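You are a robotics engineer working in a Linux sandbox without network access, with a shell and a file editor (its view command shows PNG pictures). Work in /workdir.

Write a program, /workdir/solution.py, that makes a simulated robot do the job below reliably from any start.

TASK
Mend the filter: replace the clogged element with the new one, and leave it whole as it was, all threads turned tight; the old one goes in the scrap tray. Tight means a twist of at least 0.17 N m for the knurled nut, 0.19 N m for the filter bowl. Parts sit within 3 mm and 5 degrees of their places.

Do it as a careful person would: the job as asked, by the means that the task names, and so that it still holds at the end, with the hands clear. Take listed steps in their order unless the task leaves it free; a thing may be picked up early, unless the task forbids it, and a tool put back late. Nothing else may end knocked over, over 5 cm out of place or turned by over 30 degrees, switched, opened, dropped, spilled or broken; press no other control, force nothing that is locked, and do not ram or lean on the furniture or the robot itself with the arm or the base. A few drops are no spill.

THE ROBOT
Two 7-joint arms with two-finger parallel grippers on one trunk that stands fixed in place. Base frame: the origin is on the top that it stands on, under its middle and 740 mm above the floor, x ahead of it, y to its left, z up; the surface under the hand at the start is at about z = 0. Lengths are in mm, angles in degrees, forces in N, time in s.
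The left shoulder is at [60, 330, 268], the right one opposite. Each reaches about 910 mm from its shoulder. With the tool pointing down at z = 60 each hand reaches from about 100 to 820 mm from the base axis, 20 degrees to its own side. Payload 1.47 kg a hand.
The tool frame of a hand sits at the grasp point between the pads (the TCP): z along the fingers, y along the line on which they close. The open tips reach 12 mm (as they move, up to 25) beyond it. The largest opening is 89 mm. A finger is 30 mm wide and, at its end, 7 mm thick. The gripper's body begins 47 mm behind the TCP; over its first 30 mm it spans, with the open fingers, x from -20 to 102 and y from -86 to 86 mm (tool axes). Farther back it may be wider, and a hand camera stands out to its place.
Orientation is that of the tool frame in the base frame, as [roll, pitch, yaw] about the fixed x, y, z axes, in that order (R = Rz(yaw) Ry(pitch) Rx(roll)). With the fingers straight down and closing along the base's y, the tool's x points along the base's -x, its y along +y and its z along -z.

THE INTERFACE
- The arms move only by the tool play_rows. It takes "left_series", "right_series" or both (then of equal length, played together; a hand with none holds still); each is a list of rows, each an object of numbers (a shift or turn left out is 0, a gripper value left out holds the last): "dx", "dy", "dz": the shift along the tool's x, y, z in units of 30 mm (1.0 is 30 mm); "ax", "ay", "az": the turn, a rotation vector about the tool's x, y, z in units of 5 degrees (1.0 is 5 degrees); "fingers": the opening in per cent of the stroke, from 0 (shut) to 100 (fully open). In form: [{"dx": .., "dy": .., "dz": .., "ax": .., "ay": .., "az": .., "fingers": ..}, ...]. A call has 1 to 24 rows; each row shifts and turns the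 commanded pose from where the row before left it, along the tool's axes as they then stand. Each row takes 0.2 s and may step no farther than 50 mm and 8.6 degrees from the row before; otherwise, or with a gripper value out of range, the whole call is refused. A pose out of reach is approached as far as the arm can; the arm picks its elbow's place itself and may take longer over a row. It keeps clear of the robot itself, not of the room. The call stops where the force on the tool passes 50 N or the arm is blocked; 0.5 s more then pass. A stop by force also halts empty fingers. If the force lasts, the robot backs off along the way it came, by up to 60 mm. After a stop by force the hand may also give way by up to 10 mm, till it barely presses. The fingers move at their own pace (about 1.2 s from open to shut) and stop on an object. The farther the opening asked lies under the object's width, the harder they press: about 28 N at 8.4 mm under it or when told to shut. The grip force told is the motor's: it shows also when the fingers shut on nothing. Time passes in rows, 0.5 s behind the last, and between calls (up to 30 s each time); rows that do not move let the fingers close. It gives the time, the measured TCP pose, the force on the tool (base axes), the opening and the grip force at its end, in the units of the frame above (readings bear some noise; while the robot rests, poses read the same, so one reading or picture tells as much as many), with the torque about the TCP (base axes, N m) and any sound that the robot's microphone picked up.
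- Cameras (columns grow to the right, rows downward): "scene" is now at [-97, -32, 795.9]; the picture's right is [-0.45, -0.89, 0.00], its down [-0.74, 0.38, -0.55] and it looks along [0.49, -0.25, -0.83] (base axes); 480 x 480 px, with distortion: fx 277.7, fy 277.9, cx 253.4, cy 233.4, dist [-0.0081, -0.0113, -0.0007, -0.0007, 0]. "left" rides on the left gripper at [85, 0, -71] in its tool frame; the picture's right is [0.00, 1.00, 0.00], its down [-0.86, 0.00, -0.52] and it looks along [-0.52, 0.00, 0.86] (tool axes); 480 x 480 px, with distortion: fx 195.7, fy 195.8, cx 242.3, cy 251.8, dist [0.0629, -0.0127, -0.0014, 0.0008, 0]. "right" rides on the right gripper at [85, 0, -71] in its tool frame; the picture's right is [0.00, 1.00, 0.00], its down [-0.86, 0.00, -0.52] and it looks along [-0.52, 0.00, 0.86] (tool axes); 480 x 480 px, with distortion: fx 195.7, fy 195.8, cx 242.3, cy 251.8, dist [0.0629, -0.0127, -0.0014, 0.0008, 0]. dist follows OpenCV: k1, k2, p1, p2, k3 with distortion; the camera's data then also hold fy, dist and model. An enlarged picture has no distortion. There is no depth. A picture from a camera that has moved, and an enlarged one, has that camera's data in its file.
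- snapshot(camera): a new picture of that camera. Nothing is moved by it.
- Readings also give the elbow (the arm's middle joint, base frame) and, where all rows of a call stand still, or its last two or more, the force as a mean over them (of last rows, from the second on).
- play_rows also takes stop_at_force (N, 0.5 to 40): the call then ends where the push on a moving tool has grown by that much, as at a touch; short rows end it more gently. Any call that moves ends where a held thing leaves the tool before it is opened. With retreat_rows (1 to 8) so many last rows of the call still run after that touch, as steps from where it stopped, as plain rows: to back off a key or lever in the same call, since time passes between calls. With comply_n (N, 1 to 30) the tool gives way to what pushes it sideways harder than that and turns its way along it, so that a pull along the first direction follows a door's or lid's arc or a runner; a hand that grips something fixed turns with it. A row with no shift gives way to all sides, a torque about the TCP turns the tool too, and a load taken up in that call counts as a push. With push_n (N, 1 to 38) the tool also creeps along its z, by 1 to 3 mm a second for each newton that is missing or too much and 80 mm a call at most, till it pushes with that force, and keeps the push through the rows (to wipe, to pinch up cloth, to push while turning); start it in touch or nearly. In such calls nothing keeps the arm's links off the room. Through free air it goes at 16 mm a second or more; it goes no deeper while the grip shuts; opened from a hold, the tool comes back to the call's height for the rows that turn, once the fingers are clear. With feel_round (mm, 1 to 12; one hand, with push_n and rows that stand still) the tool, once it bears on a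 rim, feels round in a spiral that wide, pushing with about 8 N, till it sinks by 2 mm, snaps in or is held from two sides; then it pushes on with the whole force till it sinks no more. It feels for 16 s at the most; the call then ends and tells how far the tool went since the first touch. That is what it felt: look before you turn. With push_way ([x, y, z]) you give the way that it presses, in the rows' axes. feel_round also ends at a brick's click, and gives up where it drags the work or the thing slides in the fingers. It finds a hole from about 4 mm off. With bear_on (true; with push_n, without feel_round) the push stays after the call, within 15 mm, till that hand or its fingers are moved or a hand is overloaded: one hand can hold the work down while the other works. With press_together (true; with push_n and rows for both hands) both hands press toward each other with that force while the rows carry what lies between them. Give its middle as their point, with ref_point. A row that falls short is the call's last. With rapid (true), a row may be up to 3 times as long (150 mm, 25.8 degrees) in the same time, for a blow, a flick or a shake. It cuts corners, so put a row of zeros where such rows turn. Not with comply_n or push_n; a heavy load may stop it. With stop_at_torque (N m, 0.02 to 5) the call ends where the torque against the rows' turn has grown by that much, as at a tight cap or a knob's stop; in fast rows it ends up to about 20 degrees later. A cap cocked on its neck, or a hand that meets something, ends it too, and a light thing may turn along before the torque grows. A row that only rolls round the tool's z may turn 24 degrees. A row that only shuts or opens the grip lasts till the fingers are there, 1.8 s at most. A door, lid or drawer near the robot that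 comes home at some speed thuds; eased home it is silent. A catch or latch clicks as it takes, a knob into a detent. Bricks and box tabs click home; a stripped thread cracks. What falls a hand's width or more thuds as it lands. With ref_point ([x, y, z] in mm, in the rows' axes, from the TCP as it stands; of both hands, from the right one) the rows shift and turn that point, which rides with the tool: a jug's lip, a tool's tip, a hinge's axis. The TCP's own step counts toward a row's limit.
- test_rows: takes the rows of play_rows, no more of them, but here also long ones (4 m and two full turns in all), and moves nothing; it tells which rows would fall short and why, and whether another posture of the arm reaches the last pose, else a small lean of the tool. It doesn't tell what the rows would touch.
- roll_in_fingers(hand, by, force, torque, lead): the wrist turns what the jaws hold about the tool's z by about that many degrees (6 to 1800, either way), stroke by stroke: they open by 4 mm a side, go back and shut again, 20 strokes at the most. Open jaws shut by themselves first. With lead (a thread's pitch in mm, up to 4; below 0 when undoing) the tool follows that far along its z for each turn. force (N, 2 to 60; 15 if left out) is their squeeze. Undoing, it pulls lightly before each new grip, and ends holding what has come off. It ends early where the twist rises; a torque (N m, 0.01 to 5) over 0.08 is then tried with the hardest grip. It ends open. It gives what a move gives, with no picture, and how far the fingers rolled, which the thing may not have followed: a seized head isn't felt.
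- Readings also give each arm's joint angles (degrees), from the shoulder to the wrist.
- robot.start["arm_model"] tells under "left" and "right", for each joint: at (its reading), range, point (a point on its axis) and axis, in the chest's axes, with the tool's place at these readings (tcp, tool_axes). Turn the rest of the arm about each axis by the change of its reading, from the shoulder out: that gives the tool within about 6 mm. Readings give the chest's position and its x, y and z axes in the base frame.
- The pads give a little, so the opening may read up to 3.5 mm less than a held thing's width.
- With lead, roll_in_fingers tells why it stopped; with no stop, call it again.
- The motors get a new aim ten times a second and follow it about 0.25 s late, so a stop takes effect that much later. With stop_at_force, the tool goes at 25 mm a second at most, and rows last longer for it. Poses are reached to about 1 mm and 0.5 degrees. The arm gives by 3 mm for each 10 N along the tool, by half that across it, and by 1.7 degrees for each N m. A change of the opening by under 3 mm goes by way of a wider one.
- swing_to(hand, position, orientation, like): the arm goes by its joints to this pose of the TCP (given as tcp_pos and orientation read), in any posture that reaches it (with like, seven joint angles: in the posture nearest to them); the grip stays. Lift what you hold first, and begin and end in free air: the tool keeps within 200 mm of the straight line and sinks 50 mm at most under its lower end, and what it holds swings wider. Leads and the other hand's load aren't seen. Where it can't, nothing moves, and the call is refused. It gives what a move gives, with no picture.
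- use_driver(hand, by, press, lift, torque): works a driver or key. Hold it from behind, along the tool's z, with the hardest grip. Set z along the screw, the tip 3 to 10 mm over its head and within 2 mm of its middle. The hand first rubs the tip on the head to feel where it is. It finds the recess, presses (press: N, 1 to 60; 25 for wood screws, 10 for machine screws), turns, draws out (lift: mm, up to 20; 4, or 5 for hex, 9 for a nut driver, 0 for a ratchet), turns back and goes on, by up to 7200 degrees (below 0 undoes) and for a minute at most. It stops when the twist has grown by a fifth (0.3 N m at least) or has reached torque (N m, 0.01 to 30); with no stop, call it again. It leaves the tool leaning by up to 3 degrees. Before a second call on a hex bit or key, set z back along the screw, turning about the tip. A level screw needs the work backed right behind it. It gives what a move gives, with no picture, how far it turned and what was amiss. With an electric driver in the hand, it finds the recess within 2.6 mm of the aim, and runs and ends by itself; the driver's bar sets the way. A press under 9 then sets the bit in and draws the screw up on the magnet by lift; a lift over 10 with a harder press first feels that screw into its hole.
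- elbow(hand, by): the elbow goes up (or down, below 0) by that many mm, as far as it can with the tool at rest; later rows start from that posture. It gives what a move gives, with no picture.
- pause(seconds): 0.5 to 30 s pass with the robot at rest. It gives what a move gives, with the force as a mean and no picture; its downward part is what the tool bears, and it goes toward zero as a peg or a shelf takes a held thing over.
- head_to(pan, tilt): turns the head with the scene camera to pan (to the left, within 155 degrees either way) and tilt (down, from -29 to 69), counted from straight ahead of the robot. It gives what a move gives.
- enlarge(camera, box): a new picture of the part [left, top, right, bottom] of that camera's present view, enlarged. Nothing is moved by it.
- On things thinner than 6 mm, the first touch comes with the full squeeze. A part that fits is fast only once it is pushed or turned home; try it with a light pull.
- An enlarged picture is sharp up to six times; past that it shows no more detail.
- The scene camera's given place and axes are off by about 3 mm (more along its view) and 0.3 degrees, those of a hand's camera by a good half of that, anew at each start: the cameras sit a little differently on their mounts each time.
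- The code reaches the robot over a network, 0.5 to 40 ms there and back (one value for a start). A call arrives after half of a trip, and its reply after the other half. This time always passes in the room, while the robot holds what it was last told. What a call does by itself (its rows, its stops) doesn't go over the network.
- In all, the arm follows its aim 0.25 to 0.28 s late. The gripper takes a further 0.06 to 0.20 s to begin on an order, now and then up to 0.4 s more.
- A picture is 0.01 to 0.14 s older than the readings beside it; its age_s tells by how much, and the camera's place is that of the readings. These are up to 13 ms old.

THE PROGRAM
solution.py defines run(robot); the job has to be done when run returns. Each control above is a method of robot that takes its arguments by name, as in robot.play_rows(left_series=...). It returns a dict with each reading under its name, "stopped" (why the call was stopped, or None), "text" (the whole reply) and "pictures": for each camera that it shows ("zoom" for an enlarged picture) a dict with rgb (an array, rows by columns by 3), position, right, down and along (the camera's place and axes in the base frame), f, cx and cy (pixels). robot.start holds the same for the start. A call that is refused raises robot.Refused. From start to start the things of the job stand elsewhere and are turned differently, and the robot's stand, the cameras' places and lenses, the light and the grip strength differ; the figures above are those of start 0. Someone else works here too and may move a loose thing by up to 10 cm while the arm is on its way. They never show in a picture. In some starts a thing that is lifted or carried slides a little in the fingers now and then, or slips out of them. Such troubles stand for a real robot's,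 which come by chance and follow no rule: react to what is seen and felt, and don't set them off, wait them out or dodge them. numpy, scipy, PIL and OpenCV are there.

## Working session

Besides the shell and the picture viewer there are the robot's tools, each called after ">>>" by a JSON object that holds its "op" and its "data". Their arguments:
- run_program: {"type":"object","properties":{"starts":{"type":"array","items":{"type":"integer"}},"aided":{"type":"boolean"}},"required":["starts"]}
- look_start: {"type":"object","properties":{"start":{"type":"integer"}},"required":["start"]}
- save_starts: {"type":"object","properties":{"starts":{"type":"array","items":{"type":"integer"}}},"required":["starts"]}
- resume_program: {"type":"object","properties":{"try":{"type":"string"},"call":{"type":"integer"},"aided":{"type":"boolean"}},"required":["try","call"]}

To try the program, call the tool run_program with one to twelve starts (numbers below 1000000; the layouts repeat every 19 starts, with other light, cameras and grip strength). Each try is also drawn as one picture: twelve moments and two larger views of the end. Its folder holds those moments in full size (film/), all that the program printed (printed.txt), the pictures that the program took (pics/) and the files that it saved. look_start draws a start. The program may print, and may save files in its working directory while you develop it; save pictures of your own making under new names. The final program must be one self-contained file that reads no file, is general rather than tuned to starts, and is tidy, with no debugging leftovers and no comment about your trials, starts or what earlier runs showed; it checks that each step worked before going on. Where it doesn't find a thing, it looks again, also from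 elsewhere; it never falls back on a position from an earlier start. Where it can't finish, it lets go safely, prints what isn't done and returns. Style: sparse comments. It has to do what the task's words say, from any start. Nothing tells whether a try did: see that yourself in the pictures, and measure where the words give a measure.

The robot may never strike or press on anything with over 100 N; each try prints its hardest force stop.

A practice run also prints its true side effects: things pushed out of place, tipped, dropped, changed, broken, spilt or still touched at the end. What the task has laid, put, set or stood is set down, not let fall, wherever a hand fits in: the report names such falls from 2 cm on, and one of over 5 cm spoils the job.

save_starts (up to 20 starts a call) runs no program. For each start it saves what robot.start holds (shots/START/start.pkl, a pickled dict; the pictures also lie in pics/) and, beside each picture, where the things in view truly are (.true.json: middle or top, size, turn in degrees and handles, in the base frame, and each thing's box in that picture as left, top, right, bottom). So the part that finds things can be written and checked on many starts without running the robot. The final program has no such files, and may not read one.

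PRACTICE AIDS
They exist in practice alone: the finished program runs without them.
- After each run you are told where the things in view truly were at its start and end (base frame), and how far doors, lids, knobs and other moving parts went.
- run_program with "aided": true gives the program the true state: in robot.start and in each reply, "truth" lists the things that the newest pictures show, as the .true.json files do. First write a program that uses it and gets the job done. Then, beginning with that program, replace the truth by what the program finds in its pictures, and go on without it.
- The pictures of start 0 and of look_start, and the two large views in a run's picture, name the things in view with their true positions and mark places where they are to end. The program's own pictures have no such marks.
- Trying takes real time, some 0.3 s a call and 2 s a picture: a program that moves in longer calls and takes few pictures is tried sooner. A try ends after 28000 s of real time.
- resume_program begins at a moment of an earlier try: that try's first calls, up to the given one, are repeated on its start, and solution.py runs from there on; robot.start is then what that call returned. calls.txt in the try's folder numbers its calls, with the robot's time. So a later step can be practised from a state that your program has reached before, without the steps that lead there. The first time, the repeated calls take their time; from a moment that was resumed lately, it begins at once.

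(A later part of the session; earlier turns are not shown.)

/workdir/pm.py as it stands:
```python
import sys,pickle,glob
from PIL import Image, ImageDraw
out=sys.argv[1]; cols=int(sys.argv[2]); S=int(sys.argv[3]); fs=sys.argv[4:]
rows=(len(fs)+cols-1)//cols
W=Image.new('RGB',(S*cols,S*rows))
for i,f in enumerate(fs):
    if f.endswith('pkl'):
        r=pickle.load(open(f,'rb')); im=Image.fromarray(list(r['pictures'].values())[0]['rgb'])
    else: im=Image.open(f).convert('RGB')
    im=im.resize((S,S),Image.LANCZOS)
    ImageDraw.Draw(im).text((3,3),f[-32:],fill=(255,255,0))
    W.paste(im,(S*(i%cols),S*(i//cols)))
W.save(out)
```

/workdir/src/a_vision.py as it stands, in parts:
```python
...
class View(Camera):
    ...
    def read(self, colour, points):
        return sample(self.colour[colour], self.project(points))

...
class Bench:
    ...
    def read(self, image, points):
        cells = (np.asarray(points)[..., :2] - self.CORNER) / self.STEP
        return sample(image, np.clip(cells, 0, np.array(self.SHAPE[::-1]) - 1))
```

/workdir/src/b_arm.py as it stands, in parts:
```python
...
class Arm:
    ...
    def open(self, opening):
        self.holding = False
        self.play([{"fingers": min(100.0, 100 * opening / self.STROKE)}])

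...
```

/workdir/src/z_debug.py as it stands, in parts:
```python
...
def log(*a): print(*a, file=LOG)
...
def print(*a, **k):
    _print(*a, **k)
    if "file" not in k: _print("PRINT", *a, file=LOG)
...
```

```bash
cd /workdir && grep -n ">> take_off blue" runs/014_start3/log.txt | head; awk '/>> take_off blue/{f=1} f{print; n++} n>75{exit}' runs/014_start3/log.txt | cut -c1-210
```

```text
200:>> take_off blue end disc
>> take_off blue end disc
166 play_ 245.0 5 337.6 -62.7 145.4 / 180.0 -0.9 63.7 F 0.1 0.1 0.1 Tz 0.02 o 42.9 0.1 J3 67.1 el -241.6 | 
167 play_ 246.7 6 334.9 -206.7 239.2 / 179.8 -0.2 24.1 F 0.2 -0.3 0.0 Tz 0.0 o 42.9 0.0 J3 40.6 el -212.4 | 
168 swing 247.7 0 335.2 -206.0 240.1 / 179.8 0.0 24.3 F -0.2 0.8 0.4 Tz 0.01 o 42.9 0.1 J3 34.7 el -248.5 | 
169 play_ 248.9 3 335.8 -205.9 146.7 / 180.0 0.0 14.3 F -0.7 0.2 -0.6 Tz 0.02 o 58.6 0.0 J3 43.5 el -247.8 | 
>> grip blue end disc
170 play_ 249.8 2 336.1 -206.6 119.4 / 180.0 -0.1 14.3 F 0.1 -0.4 0.3 Tz 0.0 o 58.6 0.1 J3 47.3 el -246.4 | 
171 play_ 250.6 1 335.9 -205.1 119.4 / 180.0 -0.1 14.3 F 0.3 0.5 0.3 Tz -0.01 o 58.6 0.2 J3 47.4 el -250.2 | 
172 play_ 251.7 3 334.3 -206.0 109.2 / 180.0 -0.1 14.3 F -0.9 0.2 -0.7 Tz 0.01 o 58.6 0.2 J3 48.5 el -248.0 | 
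173 play_ 253.0 1 334.7 -205.2 109.2 / 180.0 -0.1 14.4 F 0.3 -0.5 -0.7 Tz -0.01 o 35.7 27.8 J3 48.5 el -252.3 | 
   hold [ 0.5  0.  25.2] -0.1
174 play_ 254.1 3 333.5 -204.7 136.6 / 180.0 -0.1 14.4 F -0.4 0.3 -0.3 Tz -0.04 o 35.7 27.9 J3 44.8 el -248.7 | 
>> park
>> choose_spot blue end disc
   choose_spot -> [405.4 -85.7   0. ]
>> choose_stance
175 test_rows every row is in reach
   choose_stance -> (np.float64(95.31135013591812), np.float64(-0.1))
176 play_ 254.9 1 333.5 -205.2 146.6 / 180.0 -0.1 14.3 F -1.1 1.2 -0.4 Tz -0.01 o 35.7 27.4 J3 43.6 el -246.6 | 
177 play_ 257.6 11 404.3 -86.2 147.3 / 180.0 -0.1 95.5 F 0.5 0.0 0.2 Tz 0.03 o 35.7 27.8 J3 49.1 el -293.0 | 
178 play_ 258.5 2 408.8 -135.8 147.8 / 180.0 -0.2 95.3 F -0.3 0.1 -0.4 Tz -0.03 o 35.7 28.1 J3 43.7 el -292.0 | 
179 snapshot [('new e', [192.0, -163.0, 25.0], 0), ('blue ', [409.0, -135.0, 127.0], 0), ('knurl', [337.0, -63.0, 8.0], 0), ('filte', [205.0, -15.0, 43.0], 0), ('clogg', [335.0, -205.0, 59.0], 0), ('scrap', [32
180 play_ 259.5 2 404.7 -85.0 146.5 / 180.0 -0.1 95.3 F 0.4 0.4 -0.2 Tz 0.0 o 35.7 28.0 J3 48.4 el -295.0 | 
>> set_down
>> measure_hold
181 enlarge [('new e', [192.0, -163.0, 25.0], 0), ('blue ', [405.0, -85.0, 126.0], 0), ('knurl', [337.0, -63.0, 8.0], 0), ('filte', [205.0, -15.0, 43.0], 0), ('clogg', [335.0, -205.0, 59.0], 0), ('scrap', [325.
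   fit blue end disc [404.8 -86.  124.6] [  0.  -1. 100.] 0.83
   hold [-1.1  0.  26.4] 0.2 mid [404.8 -86.  124.6] True
182 play_ 261.0 4 404.4 -85.1 81.3 / 180.0 -0.1 95.4 F 1.1 0.4 -0.6 Tz 0.0 o 35.1 0.1 J3 50.9 el -310.4 | 
183 play_ 262.2 9 405.4 -84.5 71.7 / 180.0 -0.1 95.3 F 0.1 0.4 1.2 Tz -0.02 o 0.0 20.1 J3 49.5 el -311.9 | stopped in row 4 (right hand): the held thing left the tool; the commanded pose is now the measured one
PRINT take off the blue end disc: the part slipped out of the fingers; trying again
>> pick_up blue end disc
>> locate blue end disc
184 play_ 263.5 4 403.9 -83.8 145.5 / 179.9 -0.2 95.3 F 0.7 0.6 0.0 Tz 0.01 o 0.0 20.3 J3 52.3 el -292.4 | 
185 play_ 265.6 8 402.6 -88.2 209.9 / -179.9 0.0 35.1 F 0.0 -1.3 -0.2 Tz 0.0 o 88.5 0.0 J3 55.1 el -272.2 | 
186 snapshot [('new e', [192.0, -163.0, 25.0], 0), ('blue ', [404.0, -86.0, 5.0], 0), ('knurl', [337.0, -63.0, 8.0], 0), ('filte', [205.0, -15.0, 43.0], 0), ('clogg', [335.0, -205.0, 59.0], 0), ('scrap', [325.0
187 enlarge [('new e', [192.0, -163.0, 25.0], 0), ('blue ', [404.0, -86.0, 5.0], 0), ('knurl', [337.0, -63.0, 8.0], 0), ('filte', [205.0, -15.0, 43.0], 0), ('clogg', [335.0, -205.0, 59.0], 0), ('scrap', [325.0,
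   fit blue end disc [404.4 -87.    4.5] [  0.   0. 100.] 0.95
   locate -> Pose(foot=array([404.4, -87. ,   0. ]), axis=array([0., 0., 1.]))
>> choose_stance
188 test_rows every row is in reach
   choose_stance -> (np.float64(95.20966913221542), 0)
189 play_ 268.0 8 403.8 -87.7 145.9 / -179.7 -0.2 95.1 F -0.1 0.3 0.0 Tz 0.01 o 58.4 0.1 J3 50.5 el -291.7 | 
190 play_ 269.5 5 403.4 -87.7 55.2 / -179.7 -0.2 94.9 F -0.2 0.7 0.0 Tz -0.02 o 58.4 0.1 J3 46.2 el -313.4 | 
191 enlarge [('new e', [192.0, -163.0, 25.0], 0), ('blue ', [404.0, -86.0, 5.0], 0), ('knurl', [337.0, -63.0, 8.0], 0), ('filte', [205.0, -15.0, 43.0], 0), ('clogg', [335.0, -205.0, 59.0], 0), ('scrap', [325.0,
   fit blue end disc [404.5 -86.3   4.5] [  0.   0. 100.] 0.9
>> grip blue end disc
192 play_ 270.6 2 404.2 -86.7 36.2 / -179.7 -0.2 94.9 F -0.7 0.2 -0.2 Tz -0.02 o 58.4 0.0 J3 44.7 el -317.2 | 
193 play_ 271.7 3 404.4 -86.5 26.4 / -179.8 -0.2 94.9 F 0.2 0.1 -0.6 Tz 0.03 o 58.4 0.1 J3 42.7 el -316.1 | 
194 play_ 273.0 1 404.3 -86.6 26.5 / -179.8 -0.2 95.4 F 0.4 -0.1 0.2 Tz -0.02 o 35.4 27.6 J3 42.8 el -316.1 | 
   hold [ 0.2  0.  26.5] -0.2
195 play_ 274.9 7 404.7 -86.3 149.7 / -179.8 -0.2 95.4 F 0.6 -0.1 0.6 Tz -0.01 o 35.4 27.5 J3 52.9 el -292.9 | 
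>> park
>> choose_spot blue end disc
   choose_spot -> [405.4 -85.7   0. ]
>> choose_stance
196 test_rows every row is in reach
   choose_stance -> (np.float64(95.29202723406401), np.float64(-0.2000012184659674))
197 play_ 275.7 1 406.6 -85.6 150.2 / -179.8 -0.2 95.4 F 1.6 0.3 -0.1 Tz 0.03 o 35.4 27.9 J3 52.9 el -294.7 | 
198 play_ 276.6 2 410.0 -135.6 148.9 / -179.8 -0.2 95.4 F -0.5 -0.4 0.5 Tz 0.0 o 35.4 27.9 J3 47.1 el -287.2 | 
199 snapshot [('new e', [192.0, -163.0, 25.0], 0), ('blue ', [410.0, -135.0, 127.0], 0), ('knurl', [337.0, -63.0, 8.0], 0), ('filte', [205.0, -15.0, 43.0], 0), ('clogg', [335.0, -205.0, 59.0], 0), ('scrap', [32
200 play_ 277.6 2 405.6 -85.8 149.7 / -179.8 -0.2 95.4 F 1.3 0.0 -0.5 Tz 0.01 o 35.4 28.1 J3 51.9 el -290.8 | 
>> set_down
>> measure_hold
201 enlarge [('new e', [192.0, -163.0, 25.0], 0), ('blue ', [406.0, -85.0, 128.0], 0), ('knurl', [337.0, -63.0, 8.0], 0), ('filte', [205.0, -15.0, 43.0], 0), ('clogg', [335.0, -205.0, 59.0], 0), ('scrap', [325.
   fit blue end disc [405.3 -83.9 129.4] [  1.  -3. 100.] 0.63
   hold [ 2.   0.  24.8] 1.8 mid [405.3 -83.9 129.4] True
202 play_ 279.1 4 406.0 -86.9 79.5 / 180.0 1.5 95.3 F 0.2 0.1 -0.6 Tz 0.02 o 7.8 1.0 J3 53.2 el -314.6 |  heard: thud
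PRINT take off the blue end disc: the part slipped out of the fingers; trying again
>> pick_up blue end disc
>> locate blue end disc
203 play_ 279.8 4 406.8 -85.4 81.9 / 179.8 1.5 95.5 F -0.4 0.4 0.8 Tz 0.0 o 0.0 14.6 J3 53.5 el -312.4 | stopped in row 2 (right hand): the held thing left the tool; the commanded pose is now the measured one
PRINT take off the blue end disc: the arm was stopped on its way (stopped in row 2 (right hand): the held thing left the tool; the commanded pose is now the measured one); trying again
>> pick_up blue end disc
>> locate blue end disc
204 play_ 281.2 4 406.0 -87.0 145.4 / 179.9 1.5 95.3 F 0.1 -0.5 0.0 Tz 0.03 o 0.0 15.3 J3 55.7 el -295.8 | 
```

```bash
cd /workdir && cat > lg.py <<'E'
import sys,re
d,a,b=sys.argv[1],int(sys.argv[2]),int(sys.argv[3]); keep=sys.argv[4].split(',') if len(sys.argv)>4 else []
n=0
for l in open(f'runs/{d}/log.txt'):
    m=re.match(r'(\d+) ',l)
    if m: n=int(m.group(1))
    if not a<=n<=b or 'choose_stance' in l or 'in reach' in l or l.startswith('>> choose_spot'): continue
    l=l.rstrip()
    if m and ('snapshot' in l or 'enlarge' in l):
        l=l.split('[')[0]+' '.join(x for x in re.findall(r"\('.*?\)",l) if any(k in x for k in keep))
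    l=l.replace('play_ ','').replace('stopped in ','').replace(' (right hand)','').replace('the commanded pose is now the measured one','').replace("the commanded pose now lies on the row's line",'')
    l=re.sub(r'/ -?1[78]\d\.\d ','/ ',l); l=re.sub(r'\| $','',l)
    print(l[:175])
E
python lg.py 014_start3 205 285 blue | grep -v "^>>\|locate\|choose"
```

```text
205 283.3 8 401.5 -90.0 208.9 / 0.2 34.9 F 0.6 -0.3 -0.5 Tz 0.01 o 88.8 0.0 J3 56.5 el -270.7 |
206 snapshot ('blue ', [403.0, -122.0, 5.0], 0)
207 enlarge ('blue ', [403.0, -122.0, 5.0], 0)
   fit blue end disc [ 403.7 -123.2    4.5] [  0.   0. 100.] 0.95
209 285.5 7 402.9 -124.2 144.5 / 0.0 91.0 F 0.8 0.0 0.9 Tz -0.02 o 58.6 0.0 J3 47.2 el -287.5 |
210 287.0 5 403.0 -125.1 52.6 / 0.0 90.9 F -1.1 -0.2 0.0 Tz 0.0 o 58.6 0.1 J3 46.1 el -316.5 |
211 enlarge ('blue ', [403.0, -122.0, 5.0], 0)
   fit blue end disc [ 403.5 -123.     4.5] [  0.   0. 100.] 0.88
212 288.1 2 402.5 -125.8 33.6 / 0.0 90.9 F -0.1 -0.4 -0.9 Tz 0.02 o 58.6 0.1 J3 45.5 el -323.8 |
213 288.8 1 403.1 -122.8 34.1 / 0.0 91.0 F -0.5 -0.3 0.5 Tz -0.03 o 58.6 0.1 J3 45.4 el -319.6 |
214 289.9 3 402.6 -122.1 24.5 / 0.0 90.9 F 0.2 0.7 0.8 Tz 0.01 o 58.6 0.1 J3 43.4 el -322.9 |
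215 291.4 1 403.0 -122.2 24.8 / 0.0 90.9 F 0.2 0.5 0.4 Tz 0.03 o 36.0 27.9 J3 43.4 el -322.9 |
   hold [-0.8  0.  24.8] 0.0
216 293.4 7 403.8 -121.5 144.5 / -0.1 90.9 F -0.3 -0.8 -0.1 Tz 0.01 o 0.0 11.9 J3 50.3 el -288.4 |
PRINT take off the blue end disc: the part slipped out of the fingers; trying again
217 295.5 8 404.0 -123.0 208.2 / 0.1 30.7 F 0.0 -0.7 -0.1 Tz 0.01 o 88.8 0.0 J3 55.0 el -252.1 |
218 snapshot ('blue ', [403.0, -115.0, 5.0], 0)
219 enlarge ('blue ', [403.0, -115.0, 5.0], 0)
   fit blue end disc [ 403.  -116.2    4.5] [  0.   0. 100.] 0.95
221 297.9 8 402.3 -115.3 144.4 / -0.1 92.0 F -0.4 -0.3 0.6 Tz 0.03 o 58.8 0.0 J3 50.2 el -285.3 |
222 299.4 5 403.1 -115.4 53.4 / -0.1 91.8 F -0.2 -1.0 0.2 Tz -0.01 o 58.8 0.1 J3 51.2 el -323.4 |
223 enlarge ('blue ', [403.0, -115.0, 5.0], 0)
   fit blue end disc [ 403.2 -115.8    4.5] [  0.   0. 100.] 0.86
224 300.5 2 404.4 -115.0 35.6 / -0.1 91.9 F 0.1 0.8 -0.4 Tz 0.02 o 58.8 0.1 J3 47.3 el -326.5 |
225 301.2 1 402.7 -115.7 35.9 / -0.1 91.8 F 0.7 0.1 -0.2 Tz 0.01 o 58.8 0.0 J3 47.5 el -324.2 |
226 302.3 3 402.0 -116.0 24.2 / -0.1 91.9 F 0.2 -0.4 0.4 Tz 0.01 o 58.8 0.0 J3 45.0 el -326.6 |
227 303.6 1 402.3 -115.9 24.6 / -0.1 91.9 F -0.3 0.0 0.4 Tz 0.04 o 35.4 27.9 J3 45.0 el -326.6 |
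   hold [ 0.   0.  24.6] -0.1
228 305.5 7 400.9 -116.2 145.4 / -0.1 91.9 F -0.2 -0.7 -0.2 Tz -0.03 o 35.4 27.8 J3 53.1 el -284.6 |
230 306.3 1 403.5 -86.3 145.1 / -0.2 95.2 F -0.7 0.0 0.2 Tz -0.01 o 35.4 28.0 J3 56.3 el -290.5 |
231 307.2 2 407.6 -134.3 145.5 / -0.3 95.2 F -0.5 0.6 0.1 Tz -0.01 o 35.4 27.9 J3 50.1 el -286.5 |
232 snapshot ('blue ', [408.0, -134.0, 126.0], 0)
233 308.2 2 403.7 -85.6 145.1 / -0.2 95.2 F 0.5 0.5 0.2 Tz -0.03 o 35.4 28.3 J3 55.3 el -291.6 |
234 enlarge ('blue ', [404.0, -85.0, 125.0], 0)
   fit blue end disc [403.7 -85.2 125. ] [  0.  -2. 100.] 0.79
   hold [ 0.4  0.  24.6] 1.0 mid [403.7 -85.2 125. ] True
235 310.4 4 405.4 -86.2 79.1 / 0.9 95.1 F 0.1 0.7 0.2 Tz 0.05 o 35.4 27.8 J3 56.8 el -318.8 |
236 312.7 9 403.7 -85.8 35.3 / 1.0 95.1 F -0.7 -0.4 -0.2 Tz -0.04 o 35.4 28.0 J3 48.3 el -326.2 |
237 315.1 17 404.8 -85.6 24.8 / 0.9 95.1 F 0.1 0.0 -0.2 Tz 0.0 o 35.4 27.7 J3 46.1 el -324.8 | row 9: the force on the tool changed by as much as was asked; , as far along as 
238 316.4 1 404.5 -86.5 24.9 / 0.9 95.1 F 0.5 -0.5 -0.2 Tz 0.05 o 54.8 0.0 J3 46.1 el -323.0 |
239 317.3 2 404.0 -85.7 43.5 / 0.9 95.2 F 0.3 0.3 0.4 Tz -0.01 o 54.8 0.1 J3 49.8 el -322.8 |
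240 319.8 6 404.5 -86.1 145.0 / 0.9 95.1 F -0.2 0.3 -0.3 Tz -0.01 o 54.8 0.1 J3 59.5 el -290.7 |
241 322.1 9 333.6 -205.1 240.1 / -0.2 24.2 F -0.4 0.9 0.0 Tz -0.03 o 54.8 0.0 J3 39.5 el -220.8 |
242 swing 323.0 0 335.5 -206.2 239.6 / 0.0 24.4 F -0.5 -0.1 0.3 Tz 0.0 o 54.8 0.1 J3 34.3 el -251.7 |
243 324.2 3 335.6 -206.5 146.6 / -0.1 14.3 F -0.6 -0.6 -0.2 Tz 0.02 o 57.7 0.0 J3 44.1 el -246.2 |
244 325.4 3 335.0 -205.5 110.8 / 0.1 14.3 F 0.2 1.2 -1.3 Tz -0.03 o 57.7 0.2 J3 48.1 el -252.3 |
245 327.1 6 335.8 -206.7 83.5 / 0.1 14.3 F 0.8 0.4 0.7 Tz -0.01 o 57.7 0.1 J3 51.5 el -255.0 |
246 328.9 1 335.9 -205.9 83.5 / 0.1 14.4 F -0.5 1.7 0.9 Tz 0.01 o 34.9 28.0 J3 51.4 el -255.0 |
   hold [-0.4 -0.  49.5] 0.1
247 331.0 8 336.1 -206.4 161.1 / 0.1 14.3 F 0.3 -0.3 0.3 Tz 0.01 o 34.9 27.8 J3 42.2 el -247.9 |
248 331.7 1 336.2 -206.3 172.2 / 0.0 14.3 F 0.2 -1.5 -0.7 Tz -0.06 o 34.9 27.4 J3 41.0 el -246.1 |
249 333.8 7 283.2 -385.1 251.4 / 0.2 -13.3 F -0.4 -0.4 0.2 Tz 0.04 o 34.9 27.8 J3 16.5 el -195.4 |
250 snapshot ('blue ', [405.0, -86.0, 5.0], 0)
252 335.0 3 328.1 -397.2 173.3 / 0.1 -24.0 F -0.5 -0.3 0.1 Tz 0.01 o 34.9 27.6 J3 26.1 el -212.5 |
253 enlarge ('blue ', [405.0, -86.0, 5.0], 0)
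   fit clogged element [ 327.1 -396.9  147.2] [ -0.   0. 100.] 0.7
   hold [-0.8 -0.  51.1] 0.3 mid [ 327.1 -396.9  147.2] True
254 336.5 4 328.3 -395.7 108.8 / 0.1 -24.0 F 0.1 -0.3 -0.4 Tz -0.02 o 34.9 27.7 J3 29.9 el -237.7 |
255 338.8 9 327.4 -396.4 66.5 / 0.1 -24.0 F 0.2 -0.7 0.3 Tz -0.01 o 34.9 28.7 J3 32.4 el -264.8 |
256 341.7 17 327.8 -396.7 53.4 / 0.1 -24.0 F -0.4 0.0 0.9 Tz -0.01 o 34.9 27.5 J3 33.3 el -268.6 | row 12: the force on the tool changed by as much as was asked; , as far alon
257 343.0 1 327.8 -396.7 53.4 / 0.1 -24.0 F -1.2 0.2 0.2 Tz 0.01 o 53.9 0.1 J3 33.3 el -268.6 |
258 344.3 4 327.6 -397.3 88.4 / 0.1 -24.0 F 0.2 -0.9 0.0 Tz 0.0 o 53.9 0.0 J3 30.2 el -249.9 |
259 345.4 3 326.2 -395.5 146.1 / 0.2 -24.0 F 0.0 -0.8 -0.6 Tz 0.02 o 53.9 0.0 J3 25.9 el -224.7 |
260 348.0 10 208.1 -139.8 208.9 / -0.1 52.2 F -0.5 0.4 -0.5 Tz -0.03 o 89.0 0.0 J3 34.2 el -338.0 |
261 snapshot ('blue ', [405.0, -86.0, 5.0], 0)
262 enlarge ('blue ', [405.0, -86.0, 5.0], 0)
   fit new element [ 192.7 -163.3   25. ] [  0.   0. 100.] 0.88
264 350.3 7 192.4 -163.3 146.3 / -0.1 1.3 F -0.2 0.2 0.2 Tz -0.01 o 58.1 0.2 J3 46.2 el -309.0 |
265 351.8 3 190.9 -163.9 95.3 / 0.0 1.4 F 0.1 -0.1 -0.5 Tz 0.01 o 58.1 0.1 J3 38.5 el -379.4 |
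266 enlarge ('blue ', [405.0, -86.0, 5.0], 0)
   fit new element [ 192.7 -163.3   25. ] [  0.   0. 100.] 0.66
267 353.2 2 190.8 -164.3 77.2 / 0.0 1.4 F -0.4 -1.4 0.7 Tz -0.01 o 58.1 0.1 J3 35.4 el -383.5 |
268 353.9 1 192.0 -162.8 76.9 / 0.0 1.4 F -0.3 -0.8 -0.5 Tz 0.01 o 58.1 0.2 J3 35.5 el -383.3 |
269 355.6 6 193.6 -162.9 50.1 / 0.0 1.4 F 0.9 0.3 0.1 Tz 0.02 o 58.1 0.0 J3 30.2 el -376.1 |
270 357.0 1 193.7 -162.8 50.2 / 0.0 1.4 F -1.1 0.2 -0.5 Tz -0.01 o 36.0 27.7 J3 30.2 el -375.1 |
   hold [-1.1  0.  50.2] -0.0
271 358.9 7 192.6 -163.9 172.1 / 0.0 1.4 F -0.4 -0.5 0.0 Tz -0.01 o 34.9 28.0 J3 21.2 el -422.3 |
273 361.4 5 336.5 -205.5 172.3 / -0.2 14.3 F -0.8 -0.9 0.5 Tz 0.01 o 34.9 28.0 J3 8.0 el -352.3 |
274 enlarge ('blue ', [405.0, -86.0, 5.0], 0)
   fit new element [ 333.2 -206.3  145.4] [ -2.  -1. 100.] 0.63
   hold [-3.2  0.  51.9] 0.9 mid [ 333.2 -206.3  145.4] True
275 362.3 1 339.4 -203.9 167.8 / 0.7 14.3 F -0.2 1.6 -0.7 Tz 0.0 o 34.9 28.2 J3 8.1 el -346.6 |
276 363.0 1 338.8 -204.4 167.7 / 0.7 14.3 F 0.6 -0.5 -0.4 Tz -0.01 o 34.9 28.2 J3 8.0 el -349.6 |
277 366.1 13 339.0 -204.8 103.7 / 0.8 14.3 F -0.1 0.2 -0.8 Tz -0.01 o 34.9 27.6 J3 9.0 el -336.6 |
278 366.9 1 338.8 -205.0 102.4 / 0.8 14.3 F 0.0 -0.5 1.0 Tz 0.01 o 34.9 27.9 J3 9.0 el -334.8 |
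279 371.2 20 338.8 -204.5 84.4 / 0.7 14.3 F 0.4 0.1 1.1 Tz -0.03 o 34.9 28.1 J3 9.4 el -331.8 | row 19: the force on the tool changed by as much as was asked; , as far along a
280 372.3 1 338.8 -204.5 84.3 / 0.8 14.3 F -0.2 0.4 -0.4 Tz -0.03 o 54.1 0.1 J3 9.4 el -331.8 |
281 373.4 3 338.9 -203.7 121.0 / 0.7 14.3 F -0.4 -0.1 -0.2 Tz 0.01 o 54.1 0.1 J3 8.9 el -341.5 |
282 374.6 1 334.5 -204.5 133.8 / 0.0 14.3 F 0.1 0.5 0.1 Tz -0.03 o 88.9 0.1 J3 8.9 el -344.2 |
283 enlarge ('blue ', [405.0, -86.0, 5.0], 0)
   fit new element [ 336.2 -205.9   59. ] [  0.   0. 100.] 0.63
   is_seated -> True
284 375.6 1 335.2 -205.2 146.6 / 0.0 14.3 F 1.2 -0.1 -0.6 Tz 0.02 o 88.9 0.0 J3 8.6 el -347.1 |
285 376.8 3 334.1 -203.7 241.4 / 0.0 24.1 F 0.4 0.0 -0.3 Tz 0.01 o 88.9 0.1 J3 5.7 el -362.2 |
```

```bash
cd /workdir && cat > holds.py <<'E'
import sys,re,ast
for d in sys.argv[1:]:
    print(d); held=None; out=[]
    L=open(f'runs/{d}/log.txt').read().split('\n')
    for i,l in enumerate(L):
        m=re.match(r'(\d+) (play_|pause|swing) (\S+) \d+ (\S+) (\S+) (\S+) /.* o (\S+) (\S+)',l)
        if m: t,*p,o,f=map(float,m.groups()[2:])
        if l.startswith('>> grip'): held=l[8:13]
        if l.startswith('   hold') and 'mid' not in l: print('  grip',held,t,l[8:],'o',o)
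        m=re.match(r'(\d+) (snapshot|enlarge) (.*)',l)
        if m and held and f>10 and o>5:
            for n,c,tilt in ast.literal_eval(m.group(3)):
                if n==held: print('     ',m.group(1),t,'true off',[round(a-b,1) for a,b in zip(c,p)],tilt,'|',L[i+2][8:36] if 'mid' in L[i+2] else '',L[i+1][-4:] if 'mid' in L[i+2] else '')
E
python holds.py 014_start3 | head -60
```

```text
014_start3
  grip filte 37.4 [ 0.3 -0.  70.4] -0.0 o 55.2
      63 97.5 true off [-0.9, -0.9, -26.9] 1 |  
      65 98.5 true off [-0.4, -1.2, -26.7] 1 |  
  grip knurl 117.6 [-0.2 -0.  28.7] -0.1 o 24.9
      158 233.4 true off [-0.6, -0.2, -19.9] 0 |  
      160 234.6 true off [-0.2, 0.0, -20.6] 0 | [-3.4 -0.  30.5] -0.9 mid [3 0.63
  grip blue  253.0 [ 0.5  0.  25.2] -0.1 o 35.7
      179 258.5 true off [0.2, 0.8, -20.8] 0 |  
      181 259.5 true off [0.3, 0.0, -20.5] 0 | [-1.1  0.  26.4] 0.2 mid [40 0.83
  grip blue  273.0 [ 0.2  0.  26.5] -0.2 o 35.4
      199 276.6 true off [0.0, 0.6, -21.9] 0 |  
      201 277.6 true off [0.4, 0.8, -21.7] 0 | [ 2.   0.  24.8] 1.8 mid [40 0.63
  grip blue  291.4 [-0.8  0.  24.8] 0.0 o 36.0
  grip blue  303.6 [ 0.   0.  24.6] -0.1 o 35.4
      232 307.2 true off [0.4, 0.3, -19.5] 0 |  
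      234 308.2 true off [0.3, 0.6, -20.1] 0 | [ 0.4  0.  24.6] 1.0 mid [40 0.79
  grip clogg 328.9 [-0.4 -0.  49.5] 0.1 o 34.9
      250 333.8 true off [-0.2, 0.1, -24.4] 0 |  
      253 335.0 true off [-0.1, 0.2, -24.3] 0 | [-0.8 -0.  51.1] 0.3 mid [ 3  0.7
  grip new e 357.0 [-1.1  0.  50.2] -0.0 o 36.0
      274 361.4 true off [-2.5, -0.5, -25.3] 1 | [-3.2  0.  51.9] 0.9 mid [ 3 0.63
  grip blue  389.6 [ 0.1  0.  25.2] -0.1 o 36.7
      301 395.2 true off [0.4, -0.3, -21.1] 0 | [ 3.5 -0.  22.9] 2.6 mid [ 3 0.58
  grip knurl 426.9 [ 0.3 -0.  27.1] -0.0 o 24.6
      333 431.0 true off [-0.6, 1.3, -20.3] 0 | [-0.6  0.  28.3] 0.3 mid [ 3 0.82
  grip filte 973.6 [-0.7  0.  70.1] -0.2 o 55.4
      832 977.9 true off [-0.2, -0.9, -27.5] 0 | [-1.7 -0.  71.6] 0.1 mid [ 3 0.65
```

```bash
cd /workdir && python pm.py pics/m.png 4 400 $(for n in 0065 0160 0181 0201 0253 0274 0301 0333; do echo runs/014_start3/p$n.pkl; done); grep -m1 mount runs/014_start*/log.txt; python lg.py 014_start3 60 68 filte
```

```text
runs/014_start0/log.txt:   axis [ 335.1 -204.7] mount [ 1.7 -0.8  1.6]
runs/014_start1/log.txt:   axis [ 285.1 -154.9] mount [ 0.4 -1.9 -1.5]
runs/014_start3/log.txt:   axis [ 335.4 -205.7] mount [ 0.8  0.6 -0. ]
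60 94.5 1 334.3 -206.5 192.7 / 0.1 111.2 F -0.2 -0.4 -0.9 Tz 0.04 o 55.8 27.5 J3 29.1 el -287.4 |
61 96.6 8 205.7 -14.5 193.6 / 0.0 55.1 F 0.2 0.1 -0.3 Tz -0.02 o 55.8 26.7 J3 59.8 el -267.2 |
62 97.5 2 176.9 -57.1 192.9 / 0.0 55.2 F 0.1 0.4 -1.4 Tz 0.03 o 55.8 27.2 J3 51.8 el -310.0 |
63 snapshot ('filte', [176.0, -58.0, 166.0], 1)
64 98.5 2 205.4 -15.8 192.7 / 0.1 55.2 F 0.2 -0.1 -2.3 Tz 0.0 o 55.8 27.3 J3 59.8 el -269.7 |
>> set_down
>> measure_hold
65 enlarge ('filte', [205.0, -17.0, 166.0], 1)
   fit filter bowl [205.1 -16.4 164.7] [ -1.  -1. 100.] 0.53
   fit filter bowl [204.8 -16.8 163.9] [ -1.  -1. 100.] 0.55
   hold [-0.6 -0.  71.8] 0.7 mid [204.8 -16.8 163.9] True
66 101.8 4 205.3 -16.0 126.8 / 0.6 55.2 F -0.1 0.1 -0.9 Tz 0.0 o 55.8 27.2 J3 70.6 el -254.3 |
67 104.1 9 206.1 -14.9 84.7 / 0.5 55.1 F -0.2 0.1 0.2 Tz 0.01 o 55.8 26.7 J3 80.2 el -239.6 |
68 107.0 16 206.2 -14.1 69.8 / 0.6 55.2 F 0.2 -0.1 0.3 Tz 0.01 o 55.8 27.4 J3 84.5 el -226.2 | row 12: the force on the tool changed by as much as was asked; , as far along as
```

View /workdir/pics/m.png

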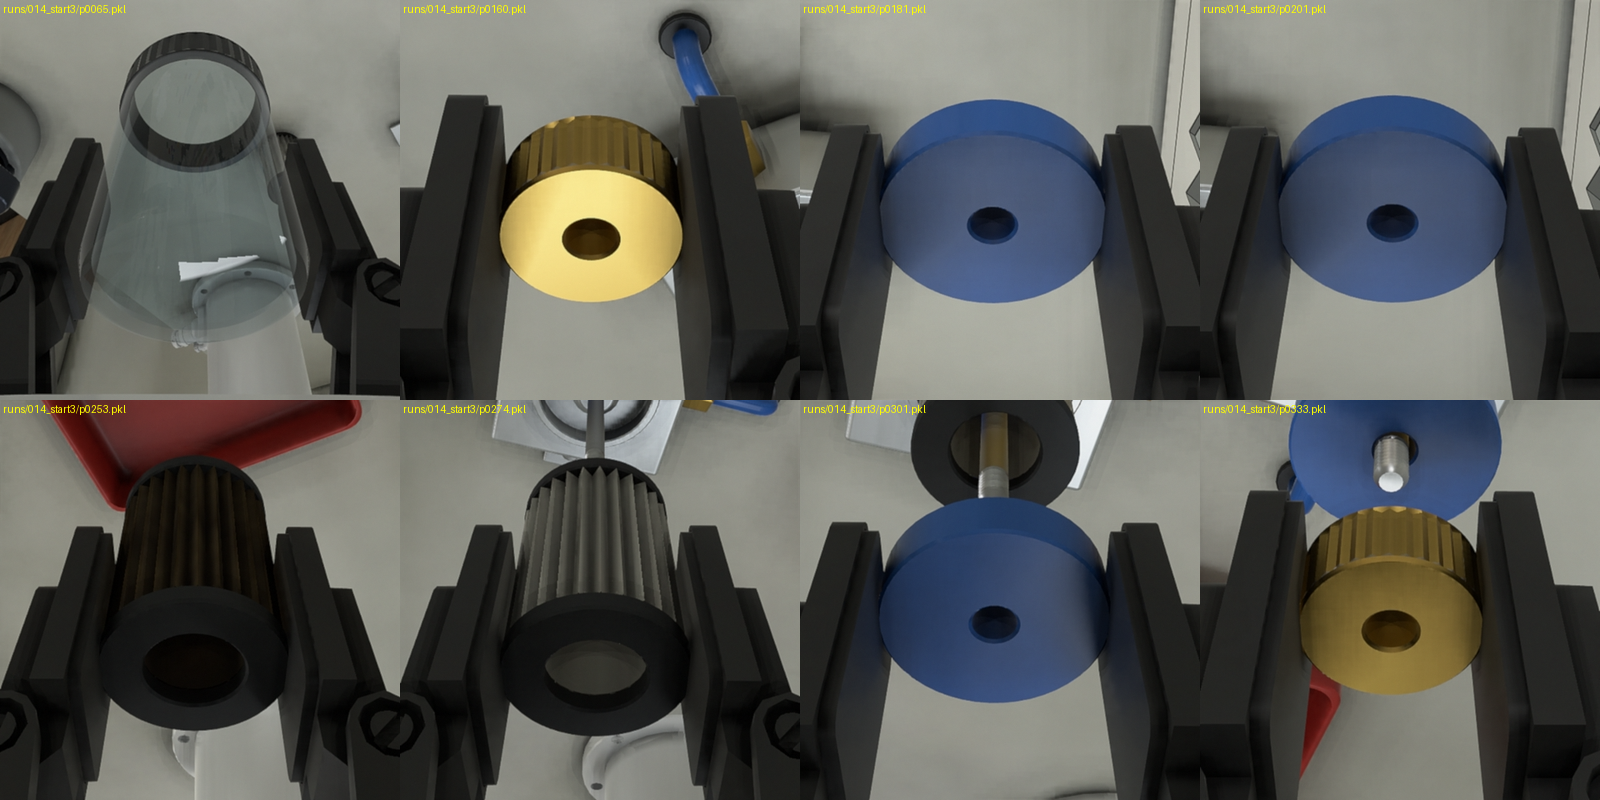

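```bash
cd /workdir && grep -n ">> tighten\|>> screw_on" runs/014_start0/log.txt | head; awk '/>> screw_on knu/{f=1} f&&/^[0-9]+ play/&&($4>3||$0~/stopped/){print} f&&/PRINT|tighten/{print} />> pick_up filter/{f=0}' runs/014_start0/log.txt | grep -v " 9 33" | cut -c1-150 | sed 's/play_ //;s/stopped in//' | head -40
```

```text
382:>> screw_on knurled nut
452:>> tighten knurled nut
495:>> tighten knurled nut
539:>> tighten knurled nut
582:>> tighten knurled nut
658:>> screw_on filter bowl
687:>> tighten filter bowl
273 372.3 24 334.8 -206.0 128.1 / -179.9 0.4 -73.1 F -0.3 -0.1 0.3 Tz -0.01 o 24.5 27.7 J3 36.2 el -281.1 | 
279 383.9 24 335.1 -205.5 127.9 / -179.9 -0.2 -81.0 F 1.0 -3.9 0.2 Tz 0.02 o 24.9 27.8 J3 38.3 el -271.5 | 
285 395.8 24 335.1 -205.2 126.8 / 179.9 -0.1 -81.0 F -0.9 -1.8 -0.1 Tz 0.01 o 24.7 27.8 J3 37.0 el -279.5 | 
291 407.6 24 335.2 -205.3 127.8 / -180.0 -0.1 -80.7 F -0.3 0.0 0.9 Tz 0.01 o 24.4 28.1 J3 37.2 el -276.4 | 
297 419.0 24 335.0 -204.8 125.7 / 180.0 0.0 -80.9 F -0.4 -0.8 0.2 Tz -0.01 o 24.9 28.1 J3 37.7 el -273.7 | 
302 430.2 24 335.1 -205.4 125.8 / -179.9 0.0 -80.6 F 0.1 0.2 0.1 Tz 0.01 o 24.2 27.4 J3 36.5 el -281.7 | 
307 441.9 24 335.1 -204.8 125.0 / 179.8 0.2 -80.7 F -2.3 3.0 0.0 Tz 0.03 o 24.9 27.6 J3 36.8 el -278.9 | 
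313 453.5 24 334.9 -204.6 124.7 / -179.9 -0.1 -80.9 F 2.1 -3.7 0.2 Tz 0.02 o 24.9 27.5 J3 36.6 el -279.8 | 
319 466.7 24 335.0 -205.4 124.2 / -180.0 0.1 -80.8 F 1.2 0.2 -2.9 Tz -0.02 o 24.6 28.1 J3 35.7 el -280.3 | 
324 478.1 24 334.8 -205.6 124.1 / -179.9 -0.2 -81.1 F 2.6 -3.5 0.7 Tz -0.05 o 24.9 27.9 J3 35.7 el -280.6 | 
330 490.1 24 335.0 -205.2 123.3 / -180.0 0.2 -80.8 F 0.3 0.7 -0.2 Tz -0.01 o 24.4 28.0 J3 35.0 el -285.1 | 
336 501.9 24 334.9 -205.2 122.0 / 180.0 0.2 -81.2 F -2.0 -2.4 0.0 Tz -0.02 o 24.8 28.3 J3 34.4 el -282.9 | 
341 510.8 24 335.4 -204.9 122.8 / -179.9 0.2 11.7 F 0.5 -0.8 0.3 Tz -0.08 o 24.6 28.1 J3 17.4 el -324.6 |  row 14 (right hand): the to
>> tighten knurled nut
PRINT knurled nut: twist 0.11 N m
   tighten -> False
379 547.9 6 334.7 -204.8 120.9 / 179.9 0.1 111.7 F 0.3 -0.7 -0.4 Tz 0.03 o 36.4 0.1 J3 -1.5 el -359.0 | 
381 549.8 24 334.9 -204.8 120.9 / 179.9 0.1 110.8 F 0.1 -0.4 1.1 Tz -0.13 o 24.9 27.9 J3 -1.4 el -362.6 |  row 2 (right hand): the tor
>> tighten knurled nut
PRINT knurled nut: twist 0.11 N m
   tighten -> False
422 589.1 24 335.2 -205.1 120.8 / -179.9 0.0 110.7 F 0.6 0.4 1.2 Tz -0.17 o 24.7 28.2 J3 -1.7 el -364.8 |  row 2 (right hand): the tor
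>> tighten knurled nut
PRINT knurled nut: twist 0.14 N m
   tighten -> False
462 627.6 24 334.9 -204.6 120.1 / 179.9 0.2 111.6 F -0.1 -1.0 1.3 Tz -0.11 o 24.9 27.9 J3 -2.0 el -364.3 |  row 2 (right hand): the to
>> tighten knurled nut
PRINT knurled nut: twist 0.28 N m
   tighten -> True
```

```bash
cd /workdir && python - <<'E'
import re
for d,a,b in (('014_start0',341,505),('014_start0',0,0)):
    out=[]
    for l in open(f'runs/{d}/log.txt'):
        m=re.match(r'(\d+) (play_|pause) (\S+) \d+ (\S+) (\S+) (\S+) / (\S+) (\S+) (\S+) F (\S+) (\S+) (\S+) Tz (\S+) o (\S+)',l)
        if m and a<=int(m.group(1))<=b:
            if m.group(2)=='play_': out.append(f"\n{m.group(1)} z{m.group(6)} yaw{m.group(9)} Fz{m.group(12)} o{m.group(14)} T {m.group(13)}")
            else: out.append(' '+m.group(13))
    print(''.join(out))
E
awk '/>> screw_on filter/{f=1} f{print}' runs/014_start0/log.txt | tail -22 | cut -c1-170| sed 's/play_ //;s/stopped in//'
```

```text
341 z122.8 yaw11.7 Fz0.3 o24.6 T -0.08 0.0 -0.03 -0.03
345 z122.8 yaw7.3 Fz0.1 o24.6 T 0.25 0.04 0.07 0.03
349 z122.9 yaw2.3 Fz1.2 o24.6 T 0.33 0.17 0.1 0.1
353 z122.9 yaw-2.4 Fz0.4 o24.6 T 0.28 0.18 0.16 0.08
357 z122.9 yaw-7.6 Fz-0.2 o24.9 T 0.28 0.2 0.19 0.08
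361 z122.8 yaw-13.1 Fz1.2 o24.9 T 0.23 0.13 0.11 0.13
365 z122.8 yaw-18.2 Fz0.4 o24.9 T 0.13 0.19 0.14 0.03
369 z122.8 yaw-22.8 Fz0.0 o24.9 T 0.08 0.04 0.03 -0.12
373 z122.7 yaw-27.9 Fz0.2 o24.3 T 0.11 0.11 0.18 0.02
377 z122.7 yaw-28.2 Fz-0.3 o36.4 T -0.02
378 z121.5 yaw-28.2 Fz0.1 o36.4 T 0.0
379 z120.9 yaw111.7 Fz-0.4 o36.4 T 0.03
380 z121.0 yaw111.7 Fz0.7 o24.9 T -0.06
381 z120.9 yaw110.8 Fz1.1 o24.9 T -0.13 -0.09 0.03 -0.01
385 z120.9 yaw106.6 Fz0.2 o24.9 T 0.21 0.16 0.08 0.14
389 z120.9 yaw101.4 Fz1.3 o24.9 T 0.16 0.09 0.03 -0.01
393 z120.9 yaw96.3 Fz-0.7 o24.9 T 0.16 0.05 -0.02 0.03
397 z120.8 yaw91.6 Fz0.5 o24.5 T 0.17 0.11 0.06 0.12
401 z120.8 yaw87.1 Fz-1.0 o24.5 T 0.3 0.22 0.09 0.05
405 z120.9 yaw81.6 Fz-0.1 o24.4 T 0.28 0.06 0.09 0.12
409 z120.9 yaw76.7 Fz0.1 o24.4 T 0.25 0.12 0.03 0.08
413 z120.8 yaw71.6 Fz0.3 o24.4 T 0.2 0.08 0.13 0.01
417 z121.9 yaw71.3 Fz-1.1 o36.8 T -0.01
418 z120.3 yaw71.3 Fz0.2 o36.8 T -0.02
419 z120.7 yaw112.1 Fz0.2 o36.8 T 0.0
420 z121.0 yaw112.0 Fz-0.4 o36.8 T -0.02
421 z120.8 yaw112.0 Fz0.3 o24.7 T -0.01
422 z120.8 yaw110.7 Fz1.2 o24.7 T -0.17 -0.08 0.01 -0.05
426 z120.6 yaw106.5 Fz-0.5 o24.7 T 0.25 0.11 0.14 0.03
430 z120.6 yaw101.5 Fz-0.3 o24.7 T 0.16 0.12 0.03 -0.02
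434 z120.5 yaw96.2 Fz0.0 o24.7 T 0.14 0.06 -0.05 0.05
438 z120.5 yaw91.5 Fz-0.3 o24.1 T 0.17 0.03 0.0 -0.02
442 z120.5 yaw86.6 Fz-0.7 o24.1 T 0.28 0.17 0.05 0.08
446 z120.5 yaw81.5 Fz0.6 o24.8 T 0.3 0.21 0.12 0.09
450 z120.4 yaw76.4 Fz0.8 o24.8 T 0.21 0.04 0.16 0.21
454 z120.4 yaw71.3 Fz0.5 o24.8 T 0.22 0.09 0.11 0.13
458 z120.4 yaw71.1 Fz-0.7 o36.6 T 0.02
459 z120.4 yaw71.1 Fz0.3 o36.6 T -0.01
460 z120.2 yaw111.9 Fz0.0 o36.6 T 0.02
461 z120.1 yaw112.0 Fz0.7 o24.9 T 0.06
462 z120.1 yaw111.6 Fz1.3 o24.9 T -0.11 -0.03 0.02 0.08
466 z120.1 yaw107.5 Fz0.3 o24.9 T 0.23 0.3 0.13 0.03
470 z120.0 yaw102.4 Fz-0.2 o24.9 T 0.14 0.16 0.08 0.09
474 z120.0 yaw97.4 Fz0.1 o24.9 T 0.15 0.08 0.06 0.04
478 z120.0 yaw91.9 Fz-0.8 o24.5 T 0.11 0.04 0.0 -0.04
482 z120.0 yaw87.4 Fz-0.2 o23.9 T 0.24 0.09 0.13 0.18
486 z120.0 yaw82.7 Fz1.2 o24.5 T 0.43 0.27 0.24 0.2
490 z119.9 yaw81.9 Fz-0.8 o42.4 T -0.02
491 z143.7 yaw81.9 Fz0.8 o42.4 T 0.02
492 z158.7 yaw14.5 Fz-0.4 o88.5 T 0.0
494 z210.1 yaw65.8 Fz0.3 o88.5 T 0.0
498 z240.6 yaw24.6 Fz-0.2 o88.5 T 0.03
500 z146.1 yaw55.0 Fz-0.2 o77.6 T 0.0
501 z130.1 yaw55.0 Fz0.1 o77.6 T 0.0
503 z111.5 yaw54.9 Fz-0.4 o77.6 T 0.0
504 z111.2 yaw54.9 Fz-0.2 o77.6 T 0.02
505 z69.7 yaw55.0 Fz0.4 o77.6 T -0.01

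558 pause 763.2 0 335.6 -204.9 101.4 / 179.9 0.0 -4.0 F 0.3 -0.1 -0.7 Tz 0.36 o 55.0 27.0 J3 43.7 el -269.2 | 
559 pause 764.2 0 335.6 -204.9 101.4 / 179.9 0.0 -4.0 F 0.3 -0.8 -0.7 Tz 0.33 o 55.0 27.1 J3 43.7 el -269.2 | 
560 765.0 1 335.6 -204.9 101.4 / 179.9 0.0 -7.0 F -0.3 0.4 -0.7 Tz 0.34 o 55.0 26.8 J3 44.3 el -265.5 | 
561 pause 766.0 0 335.6 -204.9 101.4 / 179.9 0.0 -7.0 F 0.0 -0.8 0.3 Tz 0.32 o 55.0 26.7 J3 44.3 el -265.5 | 
562 pause 767.0 0 335.6 -204.9 101.4 / 179.9 0.0 -7.0 F -0.7 -0.7 0.4 Tz 0.3 o 55.0 27.1 J3 44.3 el -265.5 | 
563 pause 768.0 0 335.6 -204.9 101.4 / 179.9 0.0 -7.0 F 0.0 0.1 0.3 Tz 0.33 o 55.0 26.9 J3 44.3 el -265.5 | 
564 768.8 1 335.8 -204.9 101.4 / 179.9 0.0 -8.8 F 0.8 -1.0 0.1 Tz 0.99 o 55.0 27.0 J3 44.6 el -265.5 | 
565 pause 769.8 0 335.8 -204.9 101.4 / 179.9 0.0 -8.8 F 0.8 -1.6 0.6 Tz 0.99 o 55.0 26.7 J3 44.6 el -265.5 | 
566 pause 770.8 0 335.8 -204.9 101.4 / 179.8 0.0 -8.8 F 1.0 -0.9 0.6 Tz 0.95 o 55.0 26.5 J3 44.6 el -265.5 | 
567 pause 771.9 0 335.8 -204.9 101.4 / 179.8 0.0 -8.8 F 1.0 -0.7 -0.9 Tz 0.99 o 55.0 27.0 J3 44.6 el -265.5 | 
PRINT filter bowl: twist 0.98 N m
   tighten -> True
568 773.0 1 334.8 -204.5 101.5 / 179.8 0.0 -10.8 F -0.1 -0.1 0.1 Tz 0.03 o 74.4 0.1 J3 45.0 el -264.5 | 
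569 774.5 5 335.4 -205.0 151.1 / 179.9 0.0 -10.8 F -0.2 0.1 1.2 Tz 0.0 o 74.4 0.2 J3 39.5 el -263.6 | 
>> is_seated filter bowl
570 775.9 4 335.4 -204.8 170.3 / 180.0 0.0 14.9 F 0.0 0.0 -0.9 Tz 0.0 o 88.7 0.0 J3 33.5 el -278.2 | 
571 enlarge [('new e', [335.0, -204.0, 59.0], 0), ('blue ', [335.0, -205.0, 88.0], 0), ('knurl', [335.0, -205.0, 100.0], 0), ('filte', [335.0, -205.0, 77.0], 0), ('clogg'
   fit filter bowl [ 335.5 -205.2   77. ] [  0.   0. 100.] 0.57
   is_seated -> True
PRINT The filter is mended.
572 777.6 5 335.4 -205.7 259.4 / -180.0 -0.1 14.7 F -0.2 1.0 -0.2 Tz 0.01 o 88.7 0.2 J3 28.3 el -274.9 | 
PRINT t 777.6 calls 572 elbow -367.6 maxF 10 cpu 11
```

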